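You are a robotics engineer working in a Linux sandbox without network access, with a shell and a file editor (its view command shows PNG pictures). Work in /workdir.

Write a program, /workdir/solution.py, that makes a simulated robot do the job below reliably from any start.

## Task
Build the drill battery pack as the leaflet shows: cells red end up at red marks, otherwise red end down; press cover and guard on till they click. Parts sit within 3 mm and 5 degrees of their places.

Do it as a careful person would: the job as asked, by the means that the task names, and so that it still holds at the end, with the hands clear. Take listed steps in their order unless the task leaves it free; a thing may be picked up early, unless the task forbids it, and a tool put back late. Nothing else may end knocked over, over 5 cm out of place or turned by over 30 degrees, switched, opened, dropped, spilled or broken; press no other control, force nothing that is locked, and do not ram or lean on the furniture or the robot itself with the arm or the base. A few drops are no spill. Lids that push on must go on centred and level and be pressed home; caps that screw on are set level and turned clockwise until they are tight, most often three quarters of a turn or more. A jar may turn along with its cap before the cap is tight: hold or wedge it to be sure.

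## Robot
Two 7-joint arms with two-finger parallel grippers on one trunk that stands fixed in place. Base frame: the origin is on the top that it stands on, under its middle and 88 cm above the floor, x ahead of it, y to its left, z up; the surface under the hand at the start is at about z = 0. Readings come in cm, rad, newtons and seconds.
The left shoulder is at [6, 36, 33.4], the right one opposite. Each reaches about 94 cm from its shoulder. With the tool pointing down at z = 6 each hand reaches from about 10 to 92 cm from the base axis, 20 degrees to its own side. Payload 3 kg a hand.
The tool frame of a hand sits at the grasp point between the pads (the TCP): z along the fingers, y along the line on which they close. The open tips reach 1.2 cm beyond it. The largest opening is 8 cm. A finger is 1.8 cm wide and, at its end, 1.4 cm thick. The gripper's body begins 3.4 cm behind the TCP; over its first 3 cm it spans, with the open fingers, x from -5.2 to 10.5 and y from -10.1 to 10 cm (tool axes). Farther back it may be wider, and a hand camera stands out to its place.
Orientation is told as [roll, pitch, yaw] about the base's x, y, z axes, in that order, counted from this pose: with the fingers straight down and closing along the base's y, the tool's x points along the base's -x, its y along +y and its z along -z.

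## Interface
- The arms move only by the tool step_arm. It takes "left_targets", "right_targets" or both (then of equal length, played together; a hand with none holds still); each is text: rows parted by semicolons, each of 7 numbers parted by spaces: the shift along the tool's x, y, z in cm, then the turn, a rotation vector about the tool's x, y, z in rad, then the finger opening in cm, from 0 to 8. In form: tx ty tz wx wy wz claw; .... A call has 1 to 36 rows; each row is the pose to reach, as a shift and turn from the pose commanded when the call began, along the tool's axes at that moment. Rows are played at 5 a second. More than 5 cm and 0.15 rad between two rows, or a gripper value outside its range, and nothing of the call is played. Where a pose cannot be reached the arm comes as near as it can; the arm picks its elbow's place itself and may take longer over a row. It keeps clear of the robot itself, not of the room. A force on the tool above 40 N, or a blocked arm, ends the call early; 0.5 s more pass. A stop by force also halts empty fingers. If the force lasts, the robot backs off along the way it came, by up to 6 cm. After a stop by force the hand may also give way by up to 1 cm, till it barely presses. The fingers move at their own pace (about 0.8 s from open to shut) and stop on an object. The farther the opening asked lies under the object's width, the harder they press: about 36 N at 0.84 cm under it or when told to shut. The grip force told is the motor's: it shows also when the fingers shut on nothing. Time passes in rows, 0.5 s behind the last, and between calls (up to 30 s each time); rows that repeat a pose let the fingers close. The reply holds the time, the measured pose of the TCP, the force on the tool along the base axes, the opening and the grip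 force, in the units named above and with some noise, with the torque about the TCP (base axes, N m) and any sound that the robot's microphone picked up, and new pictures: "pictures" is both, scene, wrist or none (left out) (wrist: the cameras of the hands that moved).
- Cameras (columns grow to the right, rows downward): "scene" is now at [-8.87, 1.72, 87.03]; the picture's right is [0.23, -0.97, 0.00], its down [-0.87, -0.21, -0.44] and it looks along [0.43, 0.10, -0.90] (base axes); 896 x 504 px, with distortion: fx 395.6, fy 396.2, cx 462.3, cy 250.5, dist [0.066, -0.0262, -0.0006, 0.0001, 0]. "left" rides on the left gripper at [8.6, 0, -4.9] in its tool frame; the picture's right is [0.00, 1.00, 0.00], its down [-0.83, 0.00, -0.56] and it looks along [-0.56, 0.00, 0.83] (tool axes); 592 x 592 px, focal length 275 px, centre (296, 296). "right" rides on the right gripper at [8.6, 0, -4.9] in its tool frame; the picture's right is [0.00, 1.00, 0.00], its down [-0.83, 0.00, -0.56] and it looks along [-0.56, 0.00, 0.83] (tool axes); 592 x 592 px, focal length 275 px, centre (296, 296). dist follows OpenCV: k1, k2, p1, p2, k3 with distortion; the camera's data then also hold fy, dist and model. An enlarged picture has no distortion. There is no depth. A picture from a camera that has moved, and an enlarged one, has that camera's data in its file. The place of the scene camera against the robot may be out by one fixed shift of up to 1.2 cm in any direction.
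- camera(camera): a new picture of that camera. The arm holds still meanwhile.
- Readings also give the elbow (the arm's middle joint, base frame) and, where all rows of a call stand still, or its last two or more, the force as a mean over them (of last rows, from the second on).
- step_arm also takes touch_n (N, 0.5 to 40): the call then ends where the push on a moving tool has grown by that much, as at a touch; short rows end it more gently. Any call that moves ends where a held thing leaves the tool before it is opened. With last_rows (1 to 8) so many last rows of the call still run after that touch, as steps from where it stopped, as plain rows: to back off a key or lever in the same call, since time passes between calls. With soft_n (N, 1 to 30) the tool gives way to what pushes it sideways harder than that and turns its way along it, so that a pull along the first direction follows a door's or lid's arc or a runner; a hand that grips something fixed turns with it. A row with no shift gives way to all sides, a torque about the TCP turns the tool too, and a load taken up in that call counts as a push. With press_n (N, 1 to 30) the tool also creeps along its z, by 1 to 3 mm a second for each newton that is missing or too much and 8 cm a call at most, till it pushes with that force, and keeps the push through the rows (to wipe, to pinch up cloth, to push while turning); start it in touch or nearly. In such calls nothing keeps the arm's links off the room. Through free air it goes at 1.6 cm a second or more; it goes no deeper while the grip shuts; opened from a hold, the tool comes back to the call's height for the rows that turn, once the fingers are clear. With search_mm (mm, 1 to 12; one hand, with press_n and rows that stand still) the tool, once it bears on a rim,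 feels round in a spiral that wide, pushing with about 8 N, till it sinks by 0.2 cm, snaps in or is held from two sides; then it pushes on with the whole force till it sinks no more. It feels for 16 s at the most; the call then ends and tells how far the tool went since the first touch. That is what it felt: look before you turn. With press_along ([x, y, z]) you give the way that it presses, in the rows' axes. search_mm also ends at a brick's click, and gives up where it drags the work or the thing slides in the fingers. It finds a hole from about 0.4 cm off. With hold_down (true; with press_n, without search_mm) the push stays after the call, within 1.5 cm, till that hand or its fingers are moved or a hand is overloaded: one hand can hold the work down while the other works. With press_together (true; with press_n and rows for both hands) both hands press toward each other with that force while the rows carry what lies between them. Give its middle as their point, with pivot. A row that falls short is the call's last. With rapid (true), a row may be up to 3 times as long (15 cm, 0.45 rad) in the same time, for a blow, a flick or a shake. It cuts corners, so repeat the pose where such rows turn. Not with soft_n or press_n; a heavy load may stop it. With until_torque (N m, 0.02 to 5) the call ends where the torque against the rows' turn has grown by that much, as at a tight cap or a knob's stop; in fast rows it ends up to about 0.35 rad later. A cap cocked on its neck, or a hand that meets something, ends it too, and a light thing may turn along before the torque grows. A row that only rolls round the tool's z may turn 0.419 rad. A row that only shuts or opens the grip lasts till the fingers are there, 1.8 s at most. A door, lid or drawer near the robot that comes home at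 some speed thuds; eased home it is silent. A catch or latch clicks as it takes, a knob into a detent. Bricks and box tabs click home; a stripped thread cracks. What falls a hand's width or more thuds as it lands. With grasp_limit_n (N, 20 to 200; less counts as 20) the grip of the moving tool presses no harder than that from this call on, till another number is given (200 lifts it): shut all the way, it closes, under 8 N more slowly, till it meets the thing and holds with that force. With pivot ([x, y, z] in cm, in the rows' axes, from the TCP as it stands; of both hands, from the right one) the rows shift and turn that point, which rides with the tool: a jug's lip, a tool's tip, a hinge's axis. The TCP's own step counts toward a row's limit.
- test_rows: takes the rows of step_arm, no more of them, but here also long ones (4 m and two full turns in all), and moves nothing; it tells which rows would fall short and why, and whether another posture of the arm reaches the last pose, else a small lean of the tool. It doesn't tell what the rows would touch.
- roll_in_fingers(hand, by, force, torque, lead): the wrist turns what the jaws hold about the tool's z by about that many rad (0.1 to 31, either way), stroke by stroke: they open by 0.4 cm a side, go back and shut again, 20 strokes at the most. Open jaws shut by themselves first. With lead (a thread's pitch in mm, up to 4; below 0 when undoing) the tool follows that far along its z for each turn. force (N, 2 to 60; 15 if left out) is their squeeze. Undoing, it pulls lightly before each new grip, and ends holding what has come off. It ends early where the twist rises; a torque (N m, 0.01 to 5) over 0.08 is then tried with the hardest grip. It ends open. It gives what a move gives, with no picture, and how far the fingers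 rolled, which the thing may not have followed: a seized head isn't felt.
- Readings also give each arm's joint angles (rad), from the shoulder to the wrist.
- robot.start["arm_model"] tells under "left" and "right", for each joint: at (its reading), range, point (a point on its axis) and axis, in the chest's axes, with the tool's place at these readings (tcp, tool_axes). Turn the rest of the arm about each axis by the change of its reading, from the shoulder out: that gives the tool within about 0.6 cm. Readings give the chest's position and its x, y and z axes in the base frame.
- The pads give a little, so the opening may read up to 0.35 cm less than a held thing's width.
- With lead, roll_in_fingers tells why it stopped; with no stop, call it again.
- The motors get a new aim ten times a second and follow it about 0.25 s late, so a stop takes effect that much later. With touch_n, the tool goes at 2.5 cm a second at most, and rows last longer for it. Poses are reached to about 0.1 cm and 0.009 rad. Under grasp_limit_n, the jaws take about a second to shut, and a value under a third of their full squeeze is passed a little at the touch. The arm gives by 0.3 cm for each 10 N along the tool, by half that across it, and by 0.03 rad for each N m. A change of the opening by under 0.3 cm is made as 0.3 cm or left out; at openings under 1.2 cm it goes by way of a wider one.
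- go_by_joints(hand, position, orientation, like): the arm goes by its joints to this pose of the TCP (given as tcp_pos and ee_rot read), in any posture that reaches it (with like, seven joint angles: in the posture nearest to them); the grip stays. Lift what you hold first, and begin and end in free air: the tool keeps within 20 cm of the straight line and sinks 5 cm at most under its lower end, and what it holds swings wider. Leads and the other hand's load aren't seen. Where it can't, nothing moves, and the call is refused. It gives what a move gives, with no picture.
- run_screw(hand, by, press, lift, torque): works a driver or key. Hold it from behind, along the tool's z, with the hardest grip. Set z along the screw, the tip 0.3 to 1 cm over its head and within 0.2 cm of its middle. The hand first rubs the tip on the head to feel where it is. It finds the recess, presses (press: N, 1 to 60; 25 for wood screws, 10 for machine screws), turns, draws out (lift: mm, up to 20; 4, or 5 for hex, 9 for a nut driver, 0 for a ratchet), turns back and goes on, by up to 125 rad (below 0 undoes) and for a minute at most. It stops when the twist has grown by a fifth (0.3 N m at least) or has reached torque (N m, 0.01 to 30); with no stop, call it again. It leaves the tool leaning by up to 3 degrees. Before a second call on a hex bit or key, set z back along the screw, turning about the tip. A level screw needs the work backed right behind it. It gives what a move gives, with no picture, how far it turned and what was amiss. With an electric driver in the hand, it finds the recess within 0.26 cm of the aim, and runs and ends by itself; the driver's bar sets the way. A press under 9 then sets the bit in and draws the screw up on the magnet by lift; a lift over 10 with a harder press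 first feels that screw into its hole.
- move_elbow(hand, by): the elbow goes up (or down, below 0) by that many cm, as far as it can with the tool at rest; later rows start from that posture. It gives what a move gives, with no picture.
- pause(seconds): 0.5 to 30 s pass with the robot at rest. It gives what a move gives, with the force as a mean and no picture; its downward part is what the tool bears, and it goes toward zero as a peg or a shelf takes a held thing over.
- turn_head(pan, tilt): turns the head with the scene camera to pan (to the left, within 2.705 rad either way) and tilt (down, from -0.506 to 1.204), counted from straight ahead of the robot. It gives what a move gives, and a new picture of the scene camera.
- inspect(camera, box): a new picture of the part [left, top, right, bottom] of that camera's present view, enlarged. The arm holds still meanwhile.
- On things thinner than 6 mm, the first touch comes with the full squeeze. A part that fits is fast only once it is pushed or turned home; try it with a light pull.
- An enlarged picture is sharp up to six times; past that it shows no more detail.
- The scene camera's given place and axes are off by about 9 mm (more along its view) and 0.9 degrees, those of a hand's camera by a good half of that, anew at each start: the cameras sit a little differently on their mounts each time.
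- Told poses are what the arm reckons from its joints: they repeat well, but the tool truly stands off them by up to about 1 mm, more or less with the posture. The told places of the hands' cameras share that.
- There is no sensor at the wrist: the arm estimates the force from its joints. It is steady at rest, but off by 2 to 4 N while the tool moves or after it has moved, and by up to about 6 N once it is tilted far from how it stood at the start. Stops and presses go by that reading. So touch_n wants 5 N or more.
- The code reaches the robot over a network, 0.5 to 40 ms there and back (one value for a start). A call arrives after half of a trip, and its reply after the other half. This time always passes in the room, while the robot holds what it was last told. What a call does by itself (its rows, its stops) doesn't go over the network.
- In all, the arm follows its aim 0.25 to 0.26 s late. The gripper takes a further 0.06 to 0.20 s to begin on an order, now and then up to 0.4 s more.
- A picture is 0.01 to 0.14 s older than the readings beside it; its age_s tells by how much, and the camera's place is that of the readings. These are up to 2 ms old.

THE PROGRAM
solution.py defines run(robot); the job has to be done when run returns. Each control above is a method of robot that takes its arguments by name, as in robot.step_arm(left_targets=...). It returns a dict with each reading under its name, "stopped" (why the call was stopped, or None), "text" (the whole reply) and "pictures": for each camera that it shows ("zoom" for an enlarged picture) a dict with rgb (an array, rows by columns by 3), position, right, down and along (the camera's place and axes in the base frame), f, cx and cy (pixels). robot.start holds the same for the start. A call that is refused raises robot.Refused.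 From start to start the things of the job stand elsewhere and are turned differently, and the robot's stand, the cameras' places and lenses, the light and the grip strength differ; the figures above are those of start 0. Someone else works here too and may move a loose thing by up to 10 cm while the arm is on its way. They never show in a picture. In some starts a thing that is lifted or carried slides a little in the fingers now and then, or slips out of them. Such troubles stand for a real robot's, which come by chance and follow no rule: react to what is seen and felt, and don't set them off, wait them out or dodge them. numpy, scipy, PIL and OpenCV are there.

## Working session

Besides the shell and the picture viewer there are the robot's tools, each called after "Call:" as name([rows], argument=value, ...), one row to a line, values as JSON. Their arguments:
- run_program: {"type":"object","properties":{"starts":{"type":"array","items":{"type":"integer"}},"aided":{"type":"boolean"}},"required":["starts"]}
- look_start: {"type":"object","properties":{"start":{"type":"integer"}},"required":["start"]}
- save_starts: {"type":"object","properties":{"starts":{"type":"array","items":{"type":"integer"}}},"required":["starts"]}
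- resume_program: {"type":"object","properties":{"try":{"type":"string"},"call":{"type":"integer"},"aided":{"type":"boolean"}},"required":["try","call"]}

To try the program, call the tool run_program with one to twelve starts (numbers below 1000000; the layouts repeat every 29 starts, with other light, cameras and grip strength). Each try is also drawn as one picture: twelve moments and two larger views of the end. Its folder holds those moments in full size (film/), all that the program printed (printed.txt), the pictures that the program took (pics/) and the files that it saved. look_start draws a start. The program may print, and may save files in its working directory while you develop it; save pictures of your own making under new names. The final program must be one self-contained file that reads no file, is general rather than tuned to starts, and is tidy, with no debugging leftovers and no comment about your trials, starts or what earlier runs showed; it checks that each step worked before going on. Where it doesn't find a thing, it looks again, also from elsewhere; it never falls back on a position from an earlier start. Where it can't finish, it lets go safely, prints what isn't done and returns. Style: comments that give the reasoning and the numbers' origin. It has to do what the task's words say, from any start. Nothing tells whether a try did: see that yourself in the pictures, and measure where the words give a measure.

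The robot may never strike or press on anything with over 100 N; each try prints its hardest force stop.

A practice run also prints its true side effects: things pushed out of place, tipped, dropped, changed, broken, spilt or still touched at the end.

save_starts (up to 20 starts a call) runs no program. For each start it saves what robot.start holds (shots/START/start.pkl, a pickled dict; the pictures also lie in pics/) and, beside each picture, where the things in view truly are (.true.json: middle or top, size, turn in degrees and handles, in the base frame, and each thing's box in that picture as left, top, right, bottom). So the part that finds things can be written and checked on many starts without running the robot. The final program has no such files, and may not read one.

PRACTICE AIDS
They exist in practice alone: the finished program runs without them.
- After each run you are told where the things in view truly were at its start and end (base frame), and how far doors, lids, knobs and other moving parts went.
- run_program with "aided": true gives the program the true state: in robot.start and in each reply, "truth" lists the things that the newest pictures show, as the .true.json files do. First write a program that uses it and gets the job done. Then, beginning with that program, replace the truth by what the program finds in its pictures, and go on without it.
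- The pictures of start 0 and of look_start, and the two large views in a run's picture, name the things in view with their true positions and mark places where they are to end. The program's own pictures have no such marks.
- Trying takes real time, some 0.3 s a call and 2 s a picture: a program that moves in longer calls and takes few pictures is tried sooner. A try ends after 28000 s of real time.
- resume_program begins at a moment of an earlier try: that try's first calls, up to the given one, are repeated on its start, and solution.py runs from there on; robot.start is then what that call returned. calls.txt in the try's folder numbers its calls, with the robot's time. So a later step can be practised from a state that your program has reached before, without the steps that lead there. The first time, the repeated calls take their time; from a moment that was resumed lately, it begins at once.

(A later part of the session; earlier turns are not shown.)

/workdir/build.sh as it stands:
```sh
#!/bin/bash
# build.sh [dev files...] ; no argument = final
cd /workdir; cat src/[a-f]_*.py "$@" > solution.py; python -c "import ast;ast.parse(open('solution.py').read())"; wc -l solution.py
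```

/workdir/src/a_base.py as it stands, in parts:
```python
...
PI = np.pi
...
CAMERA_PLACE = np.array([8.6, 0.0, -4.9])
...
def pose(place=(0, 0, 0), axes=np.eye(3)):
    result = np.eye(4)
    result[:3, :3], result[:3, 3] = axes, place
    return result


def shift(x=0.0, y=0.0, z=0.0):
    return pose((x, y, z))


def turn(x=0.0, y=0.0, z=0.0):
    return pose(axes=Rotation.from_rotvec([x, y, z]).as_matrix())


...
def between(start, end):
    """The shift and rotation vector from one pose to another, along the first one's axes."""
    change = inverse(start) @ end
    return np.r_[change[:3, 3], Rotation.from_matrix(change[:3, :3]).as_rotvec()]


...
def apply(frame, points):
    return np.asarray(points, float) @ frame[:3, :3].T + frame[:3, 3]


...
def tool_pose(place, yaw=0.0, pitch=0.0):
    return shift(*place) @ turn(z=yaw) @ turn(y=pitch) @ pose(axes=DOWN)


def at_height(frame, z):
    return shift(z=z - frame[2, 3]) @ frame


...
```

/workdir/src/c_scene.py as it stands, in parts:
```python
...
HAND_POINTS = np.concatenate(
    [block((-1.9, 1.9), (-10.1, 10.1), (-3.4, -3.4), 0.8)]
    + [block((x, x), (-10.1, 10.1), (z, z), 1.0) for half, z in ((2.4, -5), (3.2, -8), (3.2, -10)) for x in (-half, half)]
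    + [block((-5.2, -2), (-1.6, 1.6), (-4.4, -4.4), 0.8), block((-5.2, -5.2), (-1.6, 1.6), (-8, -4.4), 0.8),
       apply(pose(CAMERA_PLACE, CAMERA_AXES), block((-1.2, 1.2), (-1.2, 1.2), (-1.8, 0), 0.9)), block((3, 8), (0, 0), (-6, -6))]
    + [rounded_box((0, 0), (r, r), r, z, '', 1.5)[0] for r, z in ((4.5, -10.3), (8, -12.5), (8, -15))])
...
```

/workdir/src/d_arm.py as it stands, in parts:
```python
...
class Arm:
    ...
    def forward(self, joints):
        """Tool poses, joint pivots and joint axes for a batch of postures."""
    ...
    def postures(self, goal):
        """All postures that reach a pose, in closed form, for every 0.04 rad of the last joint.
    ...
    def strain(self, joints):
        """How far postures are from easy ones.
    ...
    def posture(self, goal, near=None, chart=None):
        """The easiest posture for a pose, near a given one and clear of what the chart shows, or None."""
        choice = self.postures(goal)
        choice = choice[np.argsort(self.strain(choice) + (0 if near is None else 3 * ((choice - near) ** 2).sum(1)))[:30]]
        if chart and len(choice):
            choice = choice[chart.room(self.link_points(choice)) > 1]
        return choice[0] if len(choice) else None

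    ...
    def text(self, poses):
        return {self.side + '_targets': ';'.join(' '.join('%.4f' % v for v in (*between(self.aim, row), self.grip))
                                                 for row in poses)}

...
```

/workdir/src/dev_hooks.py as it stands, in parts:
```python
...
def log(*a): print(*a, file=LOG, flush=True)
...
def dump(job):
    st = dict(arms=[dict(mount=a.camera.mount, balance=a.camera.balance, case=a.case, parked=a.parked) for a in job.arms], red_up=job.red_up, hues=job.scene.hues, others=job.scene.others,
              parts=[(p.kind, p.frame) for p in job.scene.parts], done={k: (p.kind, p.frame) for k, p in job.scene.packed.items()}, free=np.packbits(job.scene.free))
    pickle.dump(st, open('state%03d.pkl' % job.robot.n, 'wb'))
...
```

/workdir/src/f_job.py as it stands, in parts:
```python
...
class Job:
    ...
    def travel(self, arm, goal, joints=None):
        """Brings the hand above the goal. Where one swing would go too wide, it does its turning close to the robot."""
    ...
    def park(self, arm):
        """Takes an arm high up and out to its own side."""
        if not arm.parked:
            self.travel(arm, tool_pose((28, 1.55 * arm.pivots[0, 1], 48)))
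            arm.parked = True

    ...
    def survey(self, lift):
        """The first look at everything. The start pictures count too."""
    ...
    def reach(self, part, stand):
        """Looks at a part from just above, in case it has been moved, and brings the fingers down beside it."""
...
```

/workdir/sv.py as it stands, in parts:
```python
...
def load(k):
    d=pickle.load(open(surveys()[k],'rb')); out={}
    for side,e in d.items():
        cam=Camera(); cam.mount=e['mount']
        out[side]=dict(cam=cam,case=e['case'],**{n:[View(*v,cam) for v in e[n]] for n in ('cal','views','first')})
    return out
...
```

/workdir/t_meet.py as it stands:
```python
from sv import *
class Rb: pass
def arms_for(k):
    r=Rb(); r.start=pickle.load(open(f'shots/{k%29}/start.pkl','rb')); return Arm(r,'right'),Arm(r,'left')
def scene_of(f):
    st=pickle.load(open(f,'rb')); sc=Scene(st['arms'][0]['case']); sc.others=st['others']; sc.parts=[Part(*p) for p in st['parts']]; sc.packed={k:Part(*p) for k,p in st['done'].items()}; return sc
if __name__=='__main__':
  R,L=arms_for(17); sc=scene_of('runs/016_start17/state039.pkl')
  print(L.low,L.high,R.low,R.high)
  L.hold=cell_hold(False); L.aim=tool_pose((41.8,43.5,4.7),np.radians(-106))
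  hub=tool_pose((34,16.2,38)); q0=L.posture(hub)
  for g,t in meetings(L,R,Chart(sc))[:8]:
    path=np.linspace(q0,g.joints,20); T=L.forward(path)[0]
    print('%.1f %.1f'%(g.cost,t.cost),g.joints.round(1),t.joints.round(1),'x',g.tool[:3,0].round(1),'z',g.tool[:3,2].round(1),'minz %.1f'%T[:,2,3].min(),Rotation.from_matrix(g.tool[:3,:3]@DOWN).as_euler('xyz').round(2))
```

```bash
cd /workdir && cat > t_reach.py <<'E'
from t_meet import *
R,L=arms_for(2); D=pickle.load(open('runs/027_start2/reach.pkl','rb')); base=np.array([6,36.])
rows=[]
for side,bearing,kind,away,r0,t,tool,q,txt in D:
    a=L if side=='left' else R; j=a.posture(tool)
    code='.' if 'fall short' not in txt else 'O' if 'other arm' in txt else 'B' if 'body' in txt else txt.split('joint ')[1][0] if 'joint ' in txt else '?'
    if j is None: rows.append((side,bearing,kind,away,r0,t,code,None)); continue
    _,p,ax=a.forward(j[None]); p=p[0]; d=lambda P: np.linalg.norm(np.atleast_2d(P)[:,:2]-base,axis=1).min()
    fore=p[4]+np.linspace(0,1,11)[:,None]*(p[3]-p[4])
    rows.append((side,bearing,kind,away,r0,t,code,dict(w=d(p[4]),top=d(apply(tool,(0,0,-20.7))),fl=d(p[6]),cam=d(apply(tool,CAMERA_PLACE)),hand=d(apply(tool,HAND_POINTS[HAND_POINTS[:,2]>-10.2])),fore=d(fore),strain=a.strain(j[None])[0],q4=j[3],q5=j[4])))
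pickle.dump(rows,open('tmp/reach.pkl','wb'))
for r in rows:
    if r[0]=='left' and r[1]<0 and r[2]=='pitch+' and r[4]<31 and r[5]<1: print(r[1:7],r[7] and {k:round(float(v),1) for k,v in r[7].items()})
X=[r for r in rows if r[0]=='right' and r[7] and r[6] in '.O']
import itertools
y=np.array([r[6]=='.' for r in X]); F={k:np.array([r[7][k] for r in X]) for k in X[0][7]}
best=[]
for a,b,c,e in itertools.product(np.arange(14,26,1.),np.arange(14,26,1.),np.arange(8,22,1.),np.arange(8,18,1.)):
    ok=(F['top']>a)&(F['fore']>b)&(F['cam']>c)&(F['hand']>e); best.append(((ok&~y).sum()*3+(~ok&y).sum(),(ok&~y).sum(),(~ok&y).sum(),a,b,c,e))
print(len(X),y.sum()); [print(b) for b in sorted(best)[:8]]
E
python t_reach.py; grep -B6 'no room to take the plate' runs/026_start118/log.txt | cut -c1-150
```

```text
(-0.55, 'pitch+', 0, 13, 0, '2') {'w': 20.1, 'top': 13.0, 'fl': 13.0, 'cam': 4.4, 'hand': 2.4, 'fore': 15.7, 'strain': 6.3, 'q4': 3.0, 'q5': 2.7}
(-0.55, 'pitch+', 0, 13, 0.25, 'B') {'w': 25.2, 'top': 18.1, 'fl': 15.5, 'cam': 5.9, 'hand': 4.2, 'fore': 19.9, 'strain': 1.8, 'q4': 2.8, 'q5': 2.6}
(-0.55, 'pitch+', 0, 13, 0.45, 'B') {'w': 28.8, 'top': 22.0, 'fl': 17.3, 'cam': 7.4, 'hand': 5.9, 'fore': 24.0, 'strain': 3.2, 'q4': 2.7, 'q5': 2.6}
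(-0.55, 'pitch+', 0, 13, 0.65, 'B') {'w': 21.5, 'top': 25.5, 'fl': 19.0, 'cam': 9.1, 'hand': 7.9, 'fore': 19.9, 'strain': 4.9, 'q4': 3.0, 'q5': -1.2}
(-0.55, 'pitch+', 0, 13, 0.85, 'B') {'w': 22.7, 'top': 28.6, 'fl': 20.5, 'cam': 11.0, 'hand': 9.9, 'fore': 16.7, 'strain': 2.1, 'q4': 2.9, 'q5': 0.0}
(-0.55, 'pitch+', 0, 16, 0, '2') {'w': 22.8, 'top': 16.0, 'fl': 16.0, 'cam': 7.4, 'hand': 5.4, 'fore': 16.2, 'strain': 3.3, 'q4': 2.9, 'q5': 2.6}
(-0.55, 'pitch+', 0, 16, 0.25, 'B') {'w': 28.1, 'top': 21.1, 'fl': 18.5, 'cam': 8.9, 'hand': 7.1, 'fore': 20.8, 'strain': 1.3, 'q4': 2.7, 'q5': 2.6}
(-0.55, 'pitch+', 0, 16, 0.45, 'B') {'w': 31.9, 'top': 25.0, 'fl': 20.3, 'cam': 10.4, 'hand': 8.9, 'fore': 24.6, 'strain': 5.2, 'q4': 2.6, 'q5': 2.6}
(-0.55, 'pitch+', 0, 16, 0.65, '.') {'w': 23.5, 'top': 28.5, 'fl': 22.1, 'cam': 12.1, 'hand': 10.9, 'fore': 20.8, 'strain': 3.1, 'q4': 2.9, 'q5': 0.9}
(-0.55, 'pitch+', 0, 16, 0.85, '.') {'w': 25.7, 'top': 31.6, 'fl': 23.5, 'cam': 14.0, 'hand': 12.8, 'fore': 17.4, 'strain': 0.6, 'q4': 2.8, 'q5': 0.0}
(-0.55, 'pitch+', 0, 19, 0, '2') {'w': 25.8, 'top': 19.0, 'fl': 19.0, 'cam': 10.4, 'hand': 8.4, 'fore': 16.9, 'strain': 1.7, 'q4': 2.8, 'q5': 2.6}
(-0.55, 'pitch+', 0, 19, 0.25, '2') {'w': 31.2, 'top': 24.1, 'fl': 21.5, 'cam': 11.9, 'hand': 10.1, 'fore': 21.7, 'strain': 1.7, 'q4': 2.7, 'q5': 2.6}
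(-0.55, 'pitch+', 0, 19, 0.45, '.') {'w': 23.0, 'top': 28.0, 'fl': 23.3, 'cam': 13.4, 'hand': 11.9, 'fore': 20.3, 'strain': 3.9, 'q4': 2.9, 'q5': -1.1}
(-0.55, 'pitch+', 0, 19, 0.65, '.') {'w': 24.5, 'top': 31.5, 'fl': 25.1, 'cam': 15.1, 'hand': 13.9, 'fore': 15.1, 'strain': 1.4, 'q4': 2.9, 'q5': 0.0}
(-0.55, 'pitch+', 0, 19, 0.85, '.') {'w': 28.7, 'top': 34.6, 'fl': 26.5, 'cam': 17.0, 'hand': 15.8, 'fore': 18.2, 'strain': 0.0, 'q4': 2.7, 'q5': 0.0}
(-0.55, 'pitch+', 0, 22, 0, '2') {'w': 28.1, 'top': 22.0, 'fl': 22.0, 'cam': 13.4, 'hand': 11.4, 'fore': 17.7, 'strain': 1.0, 'q4': 2.8, 'q5': 2.4}
(-0.55, 'pitch+', 0, 22, 0.25, '.') {'w': 34.3, 'top': 27.1, 'fl': 24.5, 'cam': 14.9, 'hand': 13.1, 'fore': 22.7, 'strain': 2.7, 'q4': 2.6, 'q5': 2.6}
(-0.55, 'pitch+', 0, 22, 0.45, '.') {'w': 25.0, 'top': 31.0, 'fl': 26.4, 'cam': 16.4, 'hand': 14.9, 'fore': 19.7, 'strain': 2.3, 'q4': 2.9, 'q5': 0.9}
(-0.55, 'pitch+', 0, 22, 0.65, '.') {'w': 27.5, 'top': 34.5, 'fl': 28.1, 'cam': 18.1, 'hand': 16.9, 'fore': 16.1, 'strain': 0.2, 'q4': 2.8, 'q5': 0.0}
(-0.55, 'pitch+', 0, 22, 0.85, '.') {'w': 31.7, 'top': 37.6, 'fl': 29.5, 'cam': 20.0, 'hand': 18.8, 'fore': 19.1, 'strain': 0.0, 'q4': 2.7, 'q5': 0.0}
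(-0.55, 'pitch+', 0, 25, 0, '2') {'w': 28.7, 'top': 25.0, 'fl': 25.0, 'cam': 16.4, 'hand': 14.4, 'fore': 18.1, 'strain': 0.8, 'q4': 2.8, 'q5': 2.1}
(-0.55, 'pitch+', 0, 25, 0.25, '.') {'w': 24.6, 'top': 30.1, 'fl': 27.5, 'cam': 17.9, 'hand': 16.1, 'fore': 19.3, 'strain': 2.5, 'q4': 2.9, 'q5': -1.1}
(-0.55, 'pitch+', 0, 25, 0.45, '.') {'w': 26.1, 'top': 34.0, 'fl': 29.3, 'cam': 19.4, 'hand': 17.9, 'fore': 14.8, 'strain': 0.8, 'q4': 2.8, 'q5': 0.0}
(-0.55, 'pitch+', 0, 25, 0.65, '.') {'w': 30.5, 'top': 37.5, 'fl': 31.1, 'cam': 21.1, 'hand': 19.9, 'fore': 17.2, 'strain': 0.0, 'q4': 2.7, 'q5': 0.0}
(-0.55, 'pitch+', 0, 25, 0.85, '.') {'w': 34.7, 'top': 40.6, 'fl': 32.5, 'cam': 23.0, 'hand': 21.8, 'fore': 20.1, 'strain': 0.0, 'q4': 2.6, 'q5': 0.0}
(-0.55, 'pitch+', 0, 28, 0, '.') {'w': 31.6, 'top': 28.0, 'fl': 28.0, 'cam': 19.4, 'hand': 17.4, 'fore': 19.8, 'strain': 1.0, 'q4': 2.7, 'q5': 2.0}
(-0.55, 'pitch+', 0, 28, 0.25, '.') {'w': 26.1, 'top': 33.1, 'fl': 30.5, 'cam': 20.9, 'hand': 19.1, 'fore': 17.0, 'strain': 1.2, 'q4': 2.8, 'q5': 0.8}
(-0.55, 'pitch+', 0, 28, 0.45, '.') {'w': 29.1, 'top': 37.0, 'fl': 32.3, 'cam': 22.4, 'hand': 20.9, 'fore': 16.0, 'strain': 0.0, 'q4': 2.8, 'q5': 0.0}
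(-0.55, 'pitch+', 0, 28, 0.65, '.') {'w': 33.5, 'top': 40.5, 'fl': 34.1, 'cam': 24.1, 'hand': 22.9, 'fore': 18.3, 'strain': 0.0, 'q4': 2.6, 'q5': 0.0}
(-0.55, 'pitch+', 0, 28, 0.85, '.') {'w': 37.7, 'top': 43.6, 'fl': 35.5, 'cam': 26.0, 'hand': 24.8, 'fore': 21.2, 'strain': 0.0, 'q4': 2.5, 'q5': 0.0}
382 251
(np.int64(31), np.int64(4), np.int64(19), np.float64(14.0), np.float64(22.0), np.float64(16.0), np.float64(13.0))
(np.int64(31), np.int64(4), np.int64(19), np.float64(15.0), np.float64(22.0), np.float64(16.0), np.float64(13.0))
(np.int64(31), np.int64(4), np.int64(19), np.float64(16.0), np.float64(22.0), np.float64(16.0), np.float64(13.0))
(np.int64(31), np.int64(4), np.int64(19), np.float64(17.0), np.float64(22.0), np.float64(16.0), np.float64(13.0))
(np.int64(31), np.int64(4), np.int64(19), np.float64(18.0), np.float64(22.0), np.float64(16.0), np.float64(13.0))
(np.int64(32), np.int64(3), np.int64(23), np.float64(14.0), np.float64(22.0), np.float64(17.0), np.float64(13.0))
(np.int64(32), np.int64(3), np.int64(23), np.float64(15.0), np.float64(22.0), np.float64(17.0), np.float64(13.0))
(np.int64(32), np.int64(3), np.int64(23), np.float64(16.0), np.float64(22.0), np.float64(17.0), np.float64(13.0))
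 route 2.2 plate [22.2 -9.1  0.8] [0. 0. 1.] r c2.2 tilt0.00 yaw-74 gap 1.4 -> r c0.0 tilt0.00 yaw0
  #260 529.4 go_b r [19.76 -9.85 22.05] o2.83 F [1.1, -2.9, 0.2] q [ 1.9 -1.  -1.   2.9 -0.9  1.1 -3.3]  
  #261 531.5 step r [19.67 -9.85  9.35] o4.04 F [0.9, -1.8, 0.7] q [ 2.1 -0.3 -1.3  3.  -0.8  0.3 -3.3]  
  #262 camera
  refit 0.88 [-0.137 -0.05   0.038] [0.003 0.004 0.002]
  #263 test_rows right hand would fall short: row 2 (row 2: the arm would meet the robot's body; short by 3.6 cm and 0.0 rad; another posture of the a
 TROUBLE there is no room to take the plate this way
--
 route 2.2 plate [22.1 -9.2  0.8] [0. 0. 1.] r c2.1 tilt0.00 yaw16 gap 1.4 -> r c0.1 tilt0.00 yaw90
  #319 637.7 go_b r [19.6  -9.88 22.05] o4.04 F [0.5, -0.8, 0.4] q [ 1.1 -0.7 -0.1  3.  -0.1  0.8  0.8]  
  #320 639.5 step r [19.61 -9.98  9.3 ] o3.64 F [-1.0, -2.3, 0.1] q [ 1.7 -0.2 -0.8  3.  -0.4  0.2  1.1]  
  #321 camera
  refit 0.93 [ 0.066 -0.027  0.023] [-0.     0.002  0.003]
  #322 test_rows right hand would fall short: row 2 (row 2: joint 4 at its end (1 is at the shoulder); short by 3.6 cm and 0.0 rad; another posture of
 TROUBLE there is no room to take the plate this way
```

```bash
cd /workdir && cat > src/dev_x7.py <<'E'

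def _run(robot):
    job = Job(robot); R, L = job.arms; out = []
    me = next(i for i, k in enumerate((3, 4, 16, 21)) if np.allclose(pickle.load(open('/workdir/shots/%d/start.pkl' % k, 'rb'))['right_tcp_pos'], robot.start['right_tcp_pos'], atol=0.02))
    job.survey(0); job.park(R); arm = L
    bearing = (-0.5, 0.15)[me % 2]; twisted = me >= 2
    for kind in ('pitch+', 'roll', 'pitch-'):
        yaw = bearing + {'pitch+': 0, 'pitch-': -PI, 'roll': -PI / 2}[kind]
        for r0 in (15, 18, 21, 24, 27, 30):
            row = []
            for t in ((0, .25, .45, .65, .75) if not twisted else (-.2, 0, .25, .45)):
                p = np.array([6 + r0 * np.cos(bearing), 36 + r0 * np.sin(bearing), 2.4]); b = bearing
                tool = shift(*p) @ turn(z=b) @ turn(y=t) @ turn(z=-b) @ tool_pose((0, 0, 0), yaw)
                Q = arm.postures(tool); Q = Q[(abs(Q[:, 4]) > 1.6) == twisted] if len(Q) else Q
                if not len(Q) or arm.strain(Q).min() > 7 or kind == 'pitch-' and t > .5: row.append('-'); continue
                q = Q[arm.strain(Q).argmin()]
                try: job.travel(arm, shift(z=6) @ tool, q)
                except Trouble as e: row.append('T'); out.append((twisted, bearing, kind, r0, t, tool, q, arm.joints, arm.tool, 'T')); continue
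                txt = robot.r.test_rows(**arm.text([at_height(tool, 8.4), tool, at_height(tool, 16)]))['text']
                out.append((twisted, bearing, kind, r0, t, tool, q, arm.joints, arm.tool, txt))
                row.append(('.' if 'fall short' not in txt else 'O' if 'other arm' in txt else 'B' if 'body' in txt else txt.split('joint ')[1][0] if 'joint ' in txt else '?') + '%.0f/%.0f' % (arm.strain(q[None])[0], arm.tool[2, 3]))
            log('ROW', twisted, bearing, kind, r0, ' '.join('%-6s' % x for x in row))
            pickle.dump(out, open('reach.pkl', 'wb'))
E
./build.sh src/dev_hooks.py src/dev_x7.py; python -c "
import pickle
for k in (3,4,16,21): print(pickle.load(open('/workdir/shots/%d/start.pkl' % k, 'rb'))['right_tcp_pos'])"
```

```text
1818 solution.py
[58.08, 3.26, 35.74]
[53.4, 2.74, 35.97]
[54.99, 10.51, 35.66]
[55.71, 5.46, 30.01]
```

Call:
run_program(starts=[3,4,16,21])

```text
start 3: the program ran to its end; ended at 255 s after 183 calls; force stops 0; side effects: none; picture: runs/028_start3/film.png
truly, at the start (base frame, cm): pack cell middle [32.3, 44.8, 3.1], turned -90.0 degrees; pack cell middle [32.3, 39.6, 3.1], turned 90.0 degrees; pack cell middle [32.3, 34.4, 3.1], turned -90.0 degrees; pack cell middle [32.3, 29.2, 3.1], turned -90.0 degrees; pack cell middle [32.3, 24.0, 3.1], turned 90.0 degrees; pack cell middle [38.5, 44.8, 3.1], turned -90.0 degrees; pack cell middle [38.5, 39.6, 3.1], turned -90.0 degrees; pack cell middle [38.5, 34.4, 3.1], turned 90.0 degrees; pack cell middle [38.5, 29.2, 3.1], turned 90.0 degrees; pack cell middle [36.4, 20.0, 3.1], turned -80.0 degrees; link plate middle [22.8, -16.3, 3.2], turned 88.0 degrees; pack cover middle [37.9, -6.1, 4.5], turned 83.0 degrees; contact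 guard middle [44.5, 13.7, 1.3], turned -65.0 degrees; tire inflator air chuck middle [54.0, 2.0, 14.3], turned -90.0 degrees; tire inflator plug middle [69.7, 15.0, 20.0], turned -90.0 degrees; ball pressurizer cap middle [65.0, 37.0, 22.8], turned 90.0 degrees
truly, at the end (base frame, cm): pack cell middle [32.3, 44.8, 3.1], turned -90.0 degrees; pack cell middle [32.3, 39.6, 3.1], turned 90.0 degrees; pack cell middle [32.3, 34.4, 3.1], turned -90.0 degrees; pack cell middle [32.3, 29.2, 3.1], turned -90.0 degrees; pack cell middle [32.3, 24.0, 3.1], turned 90.0 degrees; pack cell middle [38.5, 44.8, 3.1], turned -90.0 degrees; pack cell middle [38.5, 39.6, 3.1], turned -90.0 degrees; pack cell middle [38.5, 34.4, 3.1], turned 90.0 degrees; pack cell middle [38.5, 29.2, 3.1], turned 90.0 degrees; pack cell middle [36.4, 20.0, 3.1], turned -80.0 degrees; link plate middle [22.8, -16.3, 3.2], turned 88.0 degrees; pack cover middle [37.9, -6.1, 4.5], turned 83.0 degrees; contact guard middle [44.5, 13.7, 1.3], turned -65.0 degrees; battery case middle [27.8, 13.0, 3.8], turned -90.0 degrees; battery job board middle [31.8, 13.0, 0.8], turned -90.0 degrees; tire inflator pressure dial middle [47.2, 15.5, 6.0], turned to 0.0 degrees (shut 0.0, open 120.0)
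truly, parts that move: hydraulic press ram slides from 0 (shut) to 70 (open) mm: 0 at the start, 0 to 0 on the way, 0 at the end; tire inflator pressure dial turns from 0 (shut) to 120 (open) degrees: 0 at the start, 0 to 0 on the way, 0 at the end; tire inflator start button slides from 0 (shut) to 4 (open) mm: -0 at the start, -0 to -0 on the way, -0 at the end; bench vise moving jaw slides from -40 (shut) to 59 (open) mm: 0 at the start, 0 to 0 on the way, 0 at the end

start 4: the program ran to its end; ended at 265 s after 200 calls; force stops 0; side effects: none; picture: runs/028_start4/film.png
truly, at the start (base frame, cm): pack cell middle [32.3, 44.8, 3.1], turned -90.0 degrees; pack cell middle [32.3, 39.6, 3.1], turned 90.0 degrees; pack cell middle [28.8, 34.6, 3.1], turned -135.0 degrees; pack cell middle [29.0, 28.0, 3.1], turned 154.0 degrees; pack cell middle [32.3, 24.0, 3.1], turned 90.0 degrees; pack cell middle [44.3, 37.3, 2.2], turned 171.0 degrees; pack cell middle [38.5, 39.6, 3.1], turned -90.0 degrees; pack cell middle [38.5, 34.4, 3.1], turned 90.0 degrees; pack cell middle [38.5, 29.2, 3.1], turned 90.0 degrees; pack cell middle [37.0, 12.9, 3.1], turned -93.0 degrees; link plate middle [22.1, -10.9, 3.2], turned 17.0 degrees; pack cover middle [37.4, -9.2, 4.5], turned -90.0 degrees; contact guard middle [35.4, 18.3, 1.7], turned 53.0 degrees; tire inflator air chuck middle [54.0, 2.0, 14.3], turned -90.0 degrees; tire inflator plug middle [69.7, 15.0, 20.0], turned -90.0 degrees; hydraulic press ram middle [57.0, 72.0, 26.8], slid to 0.0 (shut 0.0, open 7.0)
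truly, at the end (base frame, cm): pack cell middle [32.3, 44.8, 3.1], turned -90.0 degrees; pack cell middle [32.3, 39.6, 3.1], turned 90.0 degrees; pack cell middle [28.8, 34.6, 3.1], turned -135.0 degrees; pack cell middle [29.0, 28.0, 3.1], turned 154.0 degrees; pack cell middle [32.3, 24.0, 3.1], turned 90.0 degrees; pack cell middle [44.3, 37.3, 2.2], turned 171.0 degrees; pack cell middle [38.5, 39.6, 3.1], turned -90.0 degrees; pack cell middle [38.5, 34.4, 3.1], turned 90.0 degrees; pack cell middle [38.5, 29.2, 3.1], turned 90.0 degrees; pack cell middle [37.0, 12.9, 3.1], turned -93.0 degrees; link plate middle [22.1, -10.9, 3.2], turned 17.0 degrees; pack cover middle [37.4, -9.2, 4.5], turned -90.0 degrees; contact guard middle [35.4, 18.3, 1.7], turned 53.0 degrees; tire inflator pressure dial middle [47.2, 15.5, 6.0], turned to 0.0 degrees (shut 0.0, open 120.0); tennis ball middle [65.0, 37.0, 17.9], turned -170.0 degrees; tennis ball middle [65.0, 37.0, 11.2], turned 140.0 degrees
truly, parts that move: hydraulic press ram slides from 0 (shut) to 70 (open) mm: 0 at the start, 0 to 0 on the way, 0 at the end; arbor press lever turns from 0 (shut) to 110 (open) degrees: -0 at the start, -0 to -0 on the way, -0 at the end; tire inflator pressure dial turns from 0 (shut) to 120 (open) degrees: 0 at the start, 0 to 0 on the way, 0 at the end; tire inflator start button slides from 0 (shut) to 4 (open) mm: -0 at the start, -0 to -0 on the way, -0 at the end

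start 16: the program ran to its end; ended at 122 s after 103 calls; force stops 0; side effects: none; picture: runs/028_start16/film.png
truly, at the start (base frame, cm): pack cell middle [32.3, 44.8, 3.1], turned -90.0 degrees; pack cell middle [32.3, 39.6, 3.1], turned 90.0 degrees; pack cell middle [32.3, 34.4, 3.1], turned -90.0 degrees; pack cell middle [32.3, 29.2, 3.1], turned -90.0 degrees; pack cell middle [32.3, 24.0, 3.1], turned 90.0 degrees; pack cell middle [30.3, 49.4, 2.2], turned -75.0 degrees; pack cell middle [38.5, 39.6, 3.1], turned -90.0 degrees; pack cell middle [38.5, 34.4, 3.1], turned 90.0 degrees; pack cell middle [38.5, 29.2, 3.1], turned 90.0 degrees; pack cell middle [39.9, 16.2, 3.1], turned 126.0 degrees; link plate middle [22.5, -16.1, 3.2], turned 126.0 degrees; pack cover middle [37.4, -9.2, 4.5], turned -90.0 degrees; contact guard middle [23.2, 0.3, 1.7], turned 170.0 degrees; tire inflator plug middle [69.7, 15.0, 20.0], turned -90.0 degrees; hydraulic press ram middle [57.0, 72.0, 26.8], slid to 0.0 (shut 0.0, open 7.0); tire inflator air chuck middle [54.0, 2.0, 14.3], turned -90.0 degrees
truly, at the end (base frame, cm): pack cell middle [32.3, 44.8, 3.1], turned -90.0 degrees; pack cell middle [32.3, 39.6, 3.1], turned 90.0 degrees; pack cell middle [32.3, 34.4, 3.1], turned -90.0 degrees; pack cell middle [32.3, 29.2, 3.1], turned -90.0 degrees; pack cell middle [32.3, 24.0, 3.1], turned 90.0 degrees; pack cell middle [30.3, 49.4, 2.2], turned -75.0 degrees; pack cell middle [38.5, 39.6, 3.1], turned -90.0 degrees; pack cell middle [38.5, 34.4, 3.1], turned 90.0 degrees; pack cell middle [38.5, 29.2, 3.1], turned 90.0 degrees; pack cell middle [39.9, 16.2, 3.1], turned 126.0 degrees; link plate middle [22.5, -16.1, 3.2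], turned 126.0 degrees; pack cover middle [37.4, -9.2, 4.5], turned -90.0 degrees; contact guard middle [23.2, 0.3, 1.7], turned 170.0 degrees; battery case middle [27.8, 13.0, 3.8], turned -90.0 degrees; battery job board middle [31.8, 13.0, 0.8], turned -90.0 degrees; tire inflator pressure dial middle [47.2, 15.5, 6.0], turned to 0.0 degrees (shut 0.0, open 120.0)
truly, parts that move: hydraulic press ram slides from 0 (shut) to 70 (open) mm: 0 at the start, 0 to 0 on the way, 0 at the end; tire inflator pressure dial turns from 0 (shut) to 120 (open) degrees: 0 at the start, 0 to 0 on the way, 0 at the end; tire inflator start button slides from 0 (shut) to 4 (open) mm: -0 at the start, -0 to -0 on the way, -0 at the end

start 21: the program ran to its end; ended at 127 s after 111 calls; force stops 0; side effects: none; picture: runs/028_start21/film.png
truly, at the start (base frame, cm): pack cell middle [28.7, 45.6, 3.1], turned -27.0 degrees; pack cell middle [32.3, 39.6, 3.1], turned 90.0 degrees; pack cell middle [32.3, 34.4, 3.1], turned -90.0 degrees; pack cell middle [28.3, 26.2, 3.1], turned -114.0 degrees; pack cell middle [32.3, 24.0, 3.1], turned 90.0 degrees; pack cell middle [37.0, 49.4, 2.2], turned -168.0 degrees; pack cell middle [38.5, 39.6, 3.1], turned -90.0 degrees; pack cell middle [38.5, 34.4, 3.1], turned 90.0 degrees; pack cell middle [38.5, 29.2, 3.1], turned 90.0 degrees; pack cell middle [38.5, 24.0, 3.1], turned -90.0 degrees; link plate middle [26.0, -9.2, 3.2], turned -90.0 degrees; pack cover middle [37.4, -9.2, 4.5], turned -90.0 degrees; contact guard middle [36.2, 12.9, 1.7], turned -75.0 degrees; tire inflator air chuck middle [54.0, 2.0, 14.3], turned -90.0 degrees; tire inflator plug middle [69.7, 15.0, 20.0], turned -90.0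 degrees; tire inflator middle [53.8, 10.0, 8.2], turned -90.0 degrees
truly, at the end (base frame, cm): pack cell middle [28.7, 45.6, 3.1], turned -27.0 degrees; pack cell middle [32.3, 39.6, 3.1], turned 90.0 degrees; pack cell middle [32.3, 34.4, 3.1], turned -90.0 degrees; pack cell middle [28.3, 26.2, 3.1], turned -114.0 degrees; pack cell middle [32.3, 24.0, 3.1], turned 90.0 degrees; pack cell middle [37.0, 49.4, 2.2], turned -168.0 degrees; pack cell middle [38.5, 39.6, 3.1], turned -90.0 degrees; pack cell middle [38.5, 34.4, 3.1], turned 90.0 degrees; pack cell middle [38.5, 29.2, 3.1], turned 90.0 degrees; pack cell middle [38.5, 24.0, 3.1], turned -90.0 degrees; link plate middle [26.0, -9.2, 3.2], turned -90.0 degrees; pack cover middle [37.4, -9.2, 4.5], turned -90.0 degrees; contact guard middle [36.2, 12.9, 1.7], turned -75.0 degrees; battery case middle [27.8, 13.0, 3.8], turned -90.0 degrees; battery job board middle [31.8, 13.0, 0.8], turned -90.0 degrees; tire inflator pressure dial middle [47.2, 15.5, 6.0], turned to 0.0 degrees (shut 0.0, open 120.0)
truly, parts that move: hydraulic press ram slides from 0 (shut) to 70 (open) mm: 0 at the start, 0 to 0 on the way, 0 at the end; tire inflator start button slides from 0 (shut) to 4 (open) mm: -0 at the start, -0 to -0 on the way, -0 at the end; tire inflator pressure dial turns from 0 (shut) to 120 (open) degrees: 0 at the start, 0 to 0 on the way, 0 at the end; arbor press lever turns from 0 (shut) to 110 (open) degrees: -0 at the start, -0 to -0 on the way, -0 at the end; bench vise moving jaw slides from -40 (shut) to 59 (open) mm: 0 at the start, 0 to 0 on the way, 0 at the end
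```

```bash
cd /workdir; for k in 3 4 16 21; do grep ROW runs/028_start$k/log.txt; grep -c REFUSED runs/028_start$k/log.txt; done; grep -h REFUSED runs/028_start16/log.txt | cut -c1-200 | head -8
```

```text
ROW False -0.5 pitch+ 15 -      -      -      B4/30  .2/16 
ROW False -0.5 pitch+ 18 -      -      B5/30  .2/40  .1/16 
ROW False -0.5 pitch+ 21 -      B5/40  T      .1/16  .0/16 
ROW False -0.5 pitch+ 24 25/30  .3/40  .1/16  .0/16  .0/16 
ROW False -0.5 pitch+ 27 .1/22  .2/16  .0/16  .0/16  .0/16 
ROW False -0.5 pitch+ 30 .1/16  .1/16  .0/16  .0/16  .0/16 
ROW False -0.5 roll 15 -      -      -      B4/40  B2/30 
ROW False -0.5 roll 18 -      -      B5/40  .2/30  .1/16 
ROW False -0.5 roll 21 -      B5/40  .3/16  .1/30  .0/16 
ROW False -0.5 roll 24 25/30  .3/40  .1/22  .0/16  .0/16 
ROW False -0.5 roll 27 B1/22  .2/22  .0/16  .0/16  .0/16 
ROW False -0.5 roll 30 .1/16  .1/16  .0/16  .0/16  .0/16 
ROW False -0.5 pitch- 15 -      -      -      -      -     
ROW False -0.5 pitch- 18 -      -      B5/30  -      -     
ROW False -0.5 pitch- 21 -      B5/22  .3/16  -      -     
ROW False -0.5 pitch- 24 B5/40  .3/30  .1/22  -      -     
ROW False -0.5 pitch- 27 B1/22  .2/16  .0/16  -      -     
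ROW False -0.5 pitch- 30 .1/16  .1/16  .0/16  -      -     
4
ROW False 0.15 pitch+ 15 -      -      -      T      .2/30 
ROW False 0.15 pitch+ 18 -      -      T      .2/16  .1/16 
ROW False 0.15 pitch+ 21 -      T      .3/16  .1/30  .0/16 
ROW False 0.15 pitch+ 24 B5/30  .3/16  .1/16  .0/16  .0/16 
ROW False 0.15 pitch+ 27 .1/22  .2/22  .0/16  .0/16  .0/16 
ROW False 0.15 pitch+ 30 .1/16  .1/16  .0/16  .0/16  .0/16 
ROW False 0.15 roll 15 -      -      -      B4/40  .2/22 
ROW False 0.15 roll 18 -      -      B5/40  .2/30  .1/16 
ROW False 0.15 roll 21 -      B5/40  .3/30  .1/22  .0/16 
ROW False 0.15 roll 24 B5/30  .3/30  .1/16  .0/16  .0/16 
ROW False 0.15 roll 27 .1/30  .2/22  .0/16  .0/16  .0/16 
ROW False 0.15 roll 30 .1/22  .1/16  .0/16  .0/16  .0/16 
ROW False 0.15 pitch- 15 -      -      -      -      -     
ROW False 0.15 pitch- 18 -      -      B5/30  -      -     
ROW False 0.15 pitch- 21 -      B5/22  .3/22  -      -     
ROW False 0.15 pitch- 24 B5/40  B3/40  .1/22  -      -     
ROW False 0.15 pitch- 27 B1/30  .2/16  .0/16  -      -     
ROW False 0.15 pitch- 30 .1/22  .1/16  .0/16  -      -     
15
ROW True -0.5 pitch+ 15 -      B4/40  B1/40  B5/30 
ROW True -0.5 pitch+ 18 -      B2/40  B1/30  -     
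ROW True -0.5 pitch+ 21 24/40  B1/30  .2/22  -     
ROW True -0.5 pitch+ 24 .2/16  T      T      -     
ROW True -0.5 pitch+ 27 T      T      T      -     
ROW True -0.5 pitch+ 30 T      T      -      -     
ROW True -0.5 roll 15 -      T      T      T     
ROW True -0.5 roll 18 -      T      T      -     
ROW True -0.5 roll 21 T      T      T      -     
ROW True -0.5 roll 24 T      T      T      -     
ROW True -0.5 roll 27 T      T      T      -     
ROW True -0.5 roll 30 T      T      T      -     
ROW True -0.5 pitch- 15 -      T      T      T     
ROW True -0.5 pitch- 18 -      T      T      -     
ROW True -0.5 pitch- 21 T      T      T      -     
ROW True -0.5 pitch- 24 T      T      T      -     
ROW True -0.5 pitch- 27 T      T      T      -     
ROW True -0.5 pitch- 30 T      T      -      -     
1
ROW True 0.15 pitch+ 15 -      B4/40  T      B4/30 
ROW True 0.15 pitch+ 18 -      B2/40  B1/40  -     
ROW True 0.15 pitch+ 21 B4/16  T      T      -     
ROW True 0.15 pitch+ 24 T      T      T      -     
ROW True 0.15 pitch+ 27 T      T      T      -     
ROW True 0.15 pitch+ 30 T      T      -      -     
ROW True 0.15 roll 15 -      T      T      T     
ROW True 0.15 roll 18 -      T      T      -     
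ROW True 0.15 roll 21 T      T      T      -     
ROW True 0.15 roll 24 T      T      T      -     
ROW True 0.15 roll 27 T      T      T      -     
ROW True 0.15 roll 30 T      T      T      -     
ROW True 0.15 pitch- 15 -      T      T      T     
ROW True 0.15 pitch- 18 -      T      T      -     
ROW True 0.15 pitch- 21 T      T      T      -     
ROW True 0.15 pitch- 24 T      T      T      -     
ROW True 0.15 pitch- 27 T      T      T      -     
ROW True 0.15 pitch- 30 T      T      -      -     
9
  go_by_joints REFUSED it found no way there; nothing moved left [19.2 28.8 30. ] [-0.    0.25 -0.5 ] [-0.2 -1.5  0.6  3.   0.4  1.8 -0.6]
```

```bash
cd /workdir && cat > t_reach.py <<'E'
from t_meet import *
import itertools
R,L=arms_for(2); base=np.array([6,36.]); rb=np.array([6,-36.])
d=lambda P: np.linalg.norm(np.atleast_2d(P)[:,:2]-base,axis=1).min()
def feats(tool):
    top=apply(tool,(0,0,-20.7)); line=top[:2]+np.linspace(0,1,30)[:,None]*(rb-top[:2])
    return d(top),d(line),d(apply(tool,HAND_POINTS)),d(apply(tool,CAMERA_PLACE))
D=pickle.load(open('runs/027_start2/reach.pkl','rb'))
X=[(feats(e[6]),'fall short' not in e[8],e[1:6]) for e in D if e[0]=='right' and R.posture(e[6]) is not None and ('fall short' not in e[8] or 'other arm' in e[8])]
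F=np.array([x[0] for x in X]); y=np.array([x[1] for x in X]); best=[]
for b,c,e in itertools.product(np.arange(14,28,.5),np.arange(8,20,.5),(0,14,15,16,17)):
    ok=(F[:,1]>b)&(F[:,2]>c)&(F[:,3]>e); best.append((int((ok&~y).sum()*3+(~ok&y).sum()),int((ok&~y).sum()),int((~ok&y).sum()),float(b),float(c),e))
print(sorted(best)[:4], sorted(b for b in best if b[5]==0)[:4])
print('hand\\line',np.arange(18,30,1.5))
for c in np.arange(9,22,1.):
    print(c,' '.join('%5s'%('%d/%d'%(y[m].sum(),m.sum()) if m.any() else '') for b in np.arange(18,33,1.5) for m in [(F[:,1]>=b)&(F[:,1]<b+1.5+20*(b>31))&(F[:,2]>=c)&(F[:,2]<c+1+9*(c>20))]))
X=[(feats(e[6]),'fall short' not in e[8]) for e in D if e[0]=='left' and e[5]<.9]+[(feats(e[5]),'fall short' not in e[9]) for k in (3,4) for e in pickle.load(open(f'runs/028_start{k}/reach.pkl','rb')) if e[9]!='T']
F=np.array([x[0] for x in X]); y=np.array([x[1] for x in X])
print('hand\\top',np.arange(25,34,1.))
for c in np.arange(5,18,1.):
    print(c,' '.join('%5s'%('%d/%d'%(y[m].sum(),m.sum()) if m.any() else '') for b in np.arange(25,34,1.) for m in [(F[:,0]>=b)&(F[:,0]<b+1+20*(b>32))&(F[:,2]>=c)&(F[:,2]<c+1+19*(c>16))]))
print(between(L.rest_tool,pose(L.pivots[5]))[:3])
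E
python t_reach.py
```

```text
[(31, 5, 16, 22.5, 13.0, 15), (32, 6, 14, 22.5, 12.5, 15), (33, 4, 21, 22.5, 13.0, 16), (33, 6, 15, 22.5, 13.0, 0)] [(33, 6, 15, 22.5, 13.0, 0), (36, 4, 24, 22.5, 13.5, 0), (39, 8, 15, 22.0, 13.0, 0), (40, 6, 22, 23.0, 13.0, 0)]
hand\line [18.  19.5 21.  22.5 24.  25.5 27.  28.5]
9.0   0/1   0/1   0/1   0/3               0/1   0/1            
10.0   1/2   0/3   0/4   1/1   0/3   1/1   0/1   0/3   0/1      
11.0   0/1   0/3   0/4   1/2         3/4   0/3   1/2   0/2   0/1
12.0         0/1   1/1   2/2         1/2   0/1   1/2   0/1   0/1
13.0         0/1   1/3   2/2   4/4   2/2   2/3   1/1   1/1   4/5
14.0         0/2   1/2   2/2   4/4   0/1   1/1   4/4   4/5   6/6
15.0                     1/1   1/1   2/2   1/1   0/1         6/6
16.0                     1/1   2/3   1/1   2/2   2/2   4/4   8/8
17.0                     2/2   4/4         4/4   1/1   2/2 14/14
18.0                           1/1         2/2   1/1   2/2   6/6
19.0                           1/1         3/3   2/2   1/1 12/12
20.0                           2/2         1/1   1/1   4/4 18/18
21.0                                             1/1   4/4 78/78
hand\top [25. 26. 27. 28. 29. 30. 31. 32. 33.]
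5.0                                                      
6.0                                                      
7.0   0/4                                                
8.0   0/4               0/2                              
9.0               0/3   1/2   1/2                        
10.0               0/3   4/4   2/2                        
11.0   0/2               4/4               2/2            
12.0         0/3         2/2         4/4   2/2   2/2      
13.0   0/2         4/4               3/3   4/4   2/2      
14.0   0/2               2/2               4/4         2/2
15.0               0/2         4/4         2/2         8/8
16.0         2/4   1/2   2/2         4/4             10/10
17.0   0/1   0/1   2/6   2/3   1/2 10/10 10/10   6/6 120/120
[  8.437  -2.501 -20.694]
```

```bash
cd /workdir && python - <<'E'
import re,glob,numpy as np
Q=[]
for f in glob.glob('runs/0[12]*_start*/log.txt'):
    if not 16<=int(f[5:8])<=26: continue
    for l in open(f):
        m=re.match(r'  #(\d+) \S+ (go_b) (\w) \[(.*?)\] o.*? q \[(.*?)\](.*)',l)
        if m:
            q=np.array(m[5].split(),float)
            if abs(q[4])>1.45: print(f[5:-8],m[1],m[3],m[4],q)
E
```

```text
025_start113 48 l 34.03  8.38 31.97 [ 0.7 -0.4 -0.4  2.9  1.8  1.3 -2.6]
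025_start89 48 l 34.    8.39 31.99 [ 0.7 -0.4 -0.4  2.9  1.8  1.2 -2.6]
026_start119 161 l 37.96  1.59 40.03 [ 0.5 -0.5  0.2  2.7  2.   0.9 -3. ]
026_start119 162 r 37.98 -8.39 39.99 [ 0.5 -0.5 -0.2  2.8  1.7  1.3  0. ]
020_start2 170 r 37.99 -8.35 40.02 [ 0.5 -0.5 -0.2  2.8  1.7  1.3  0. ]
020_start2 196 r 34.01 -8.38 39.99 [ 0.4 -0.6 -0.1  2.9  1.8  1.3 -2.3]
020_start0 165 r 38.   -8.39 40.04 [ 0.3 -0.5 -0.   2.8  1.7  1.4 -1.5]
020_start0 192 l 37.97  1.37 30.05 [ 0.3 -0.1  0.2  2.7  2.   1.4 -1. ]
020_start0 193 r 38.03 -8.36 40.04 [ 0.1 -0.5  0.1  2.8  1.8  1.4 -0.7]
020_start0 284 r 38.03 -8.38 39.98 [ 0.3 -0.5  0.   2.8  1.7  1.4  0.8]
019_start16 170 l 37.31  1.24 29.06 [ 1.4 -0.2 -0.7  2.9  2.6  1.3 -3. ]
026_start118 185 r 38.01 -8.38 40.04 [ 0.3 -0.5  0.   2.8  1.8  1.4  0.8]
026_start118 217 l 37.99  8.42 30.01 [ 0.2 -0.2  0.1  2.8  1.8  1.5 -0.3]
026_start118 241 r 38.01 -8.4  39.95 [ 0.3 -0.5  0.   2.8  1.7  1.4  0.8]
016_start17 209 l 38.01  1.7  30.02 [ 0.6 -0.2 -0.2  2.7  2.   1.3 -1. ]
016_start17 210 r 37.97 -8.66 40.01 [ 0.4 -0.5 -0.1  2.8  1.7  1.3 -0.7]
```

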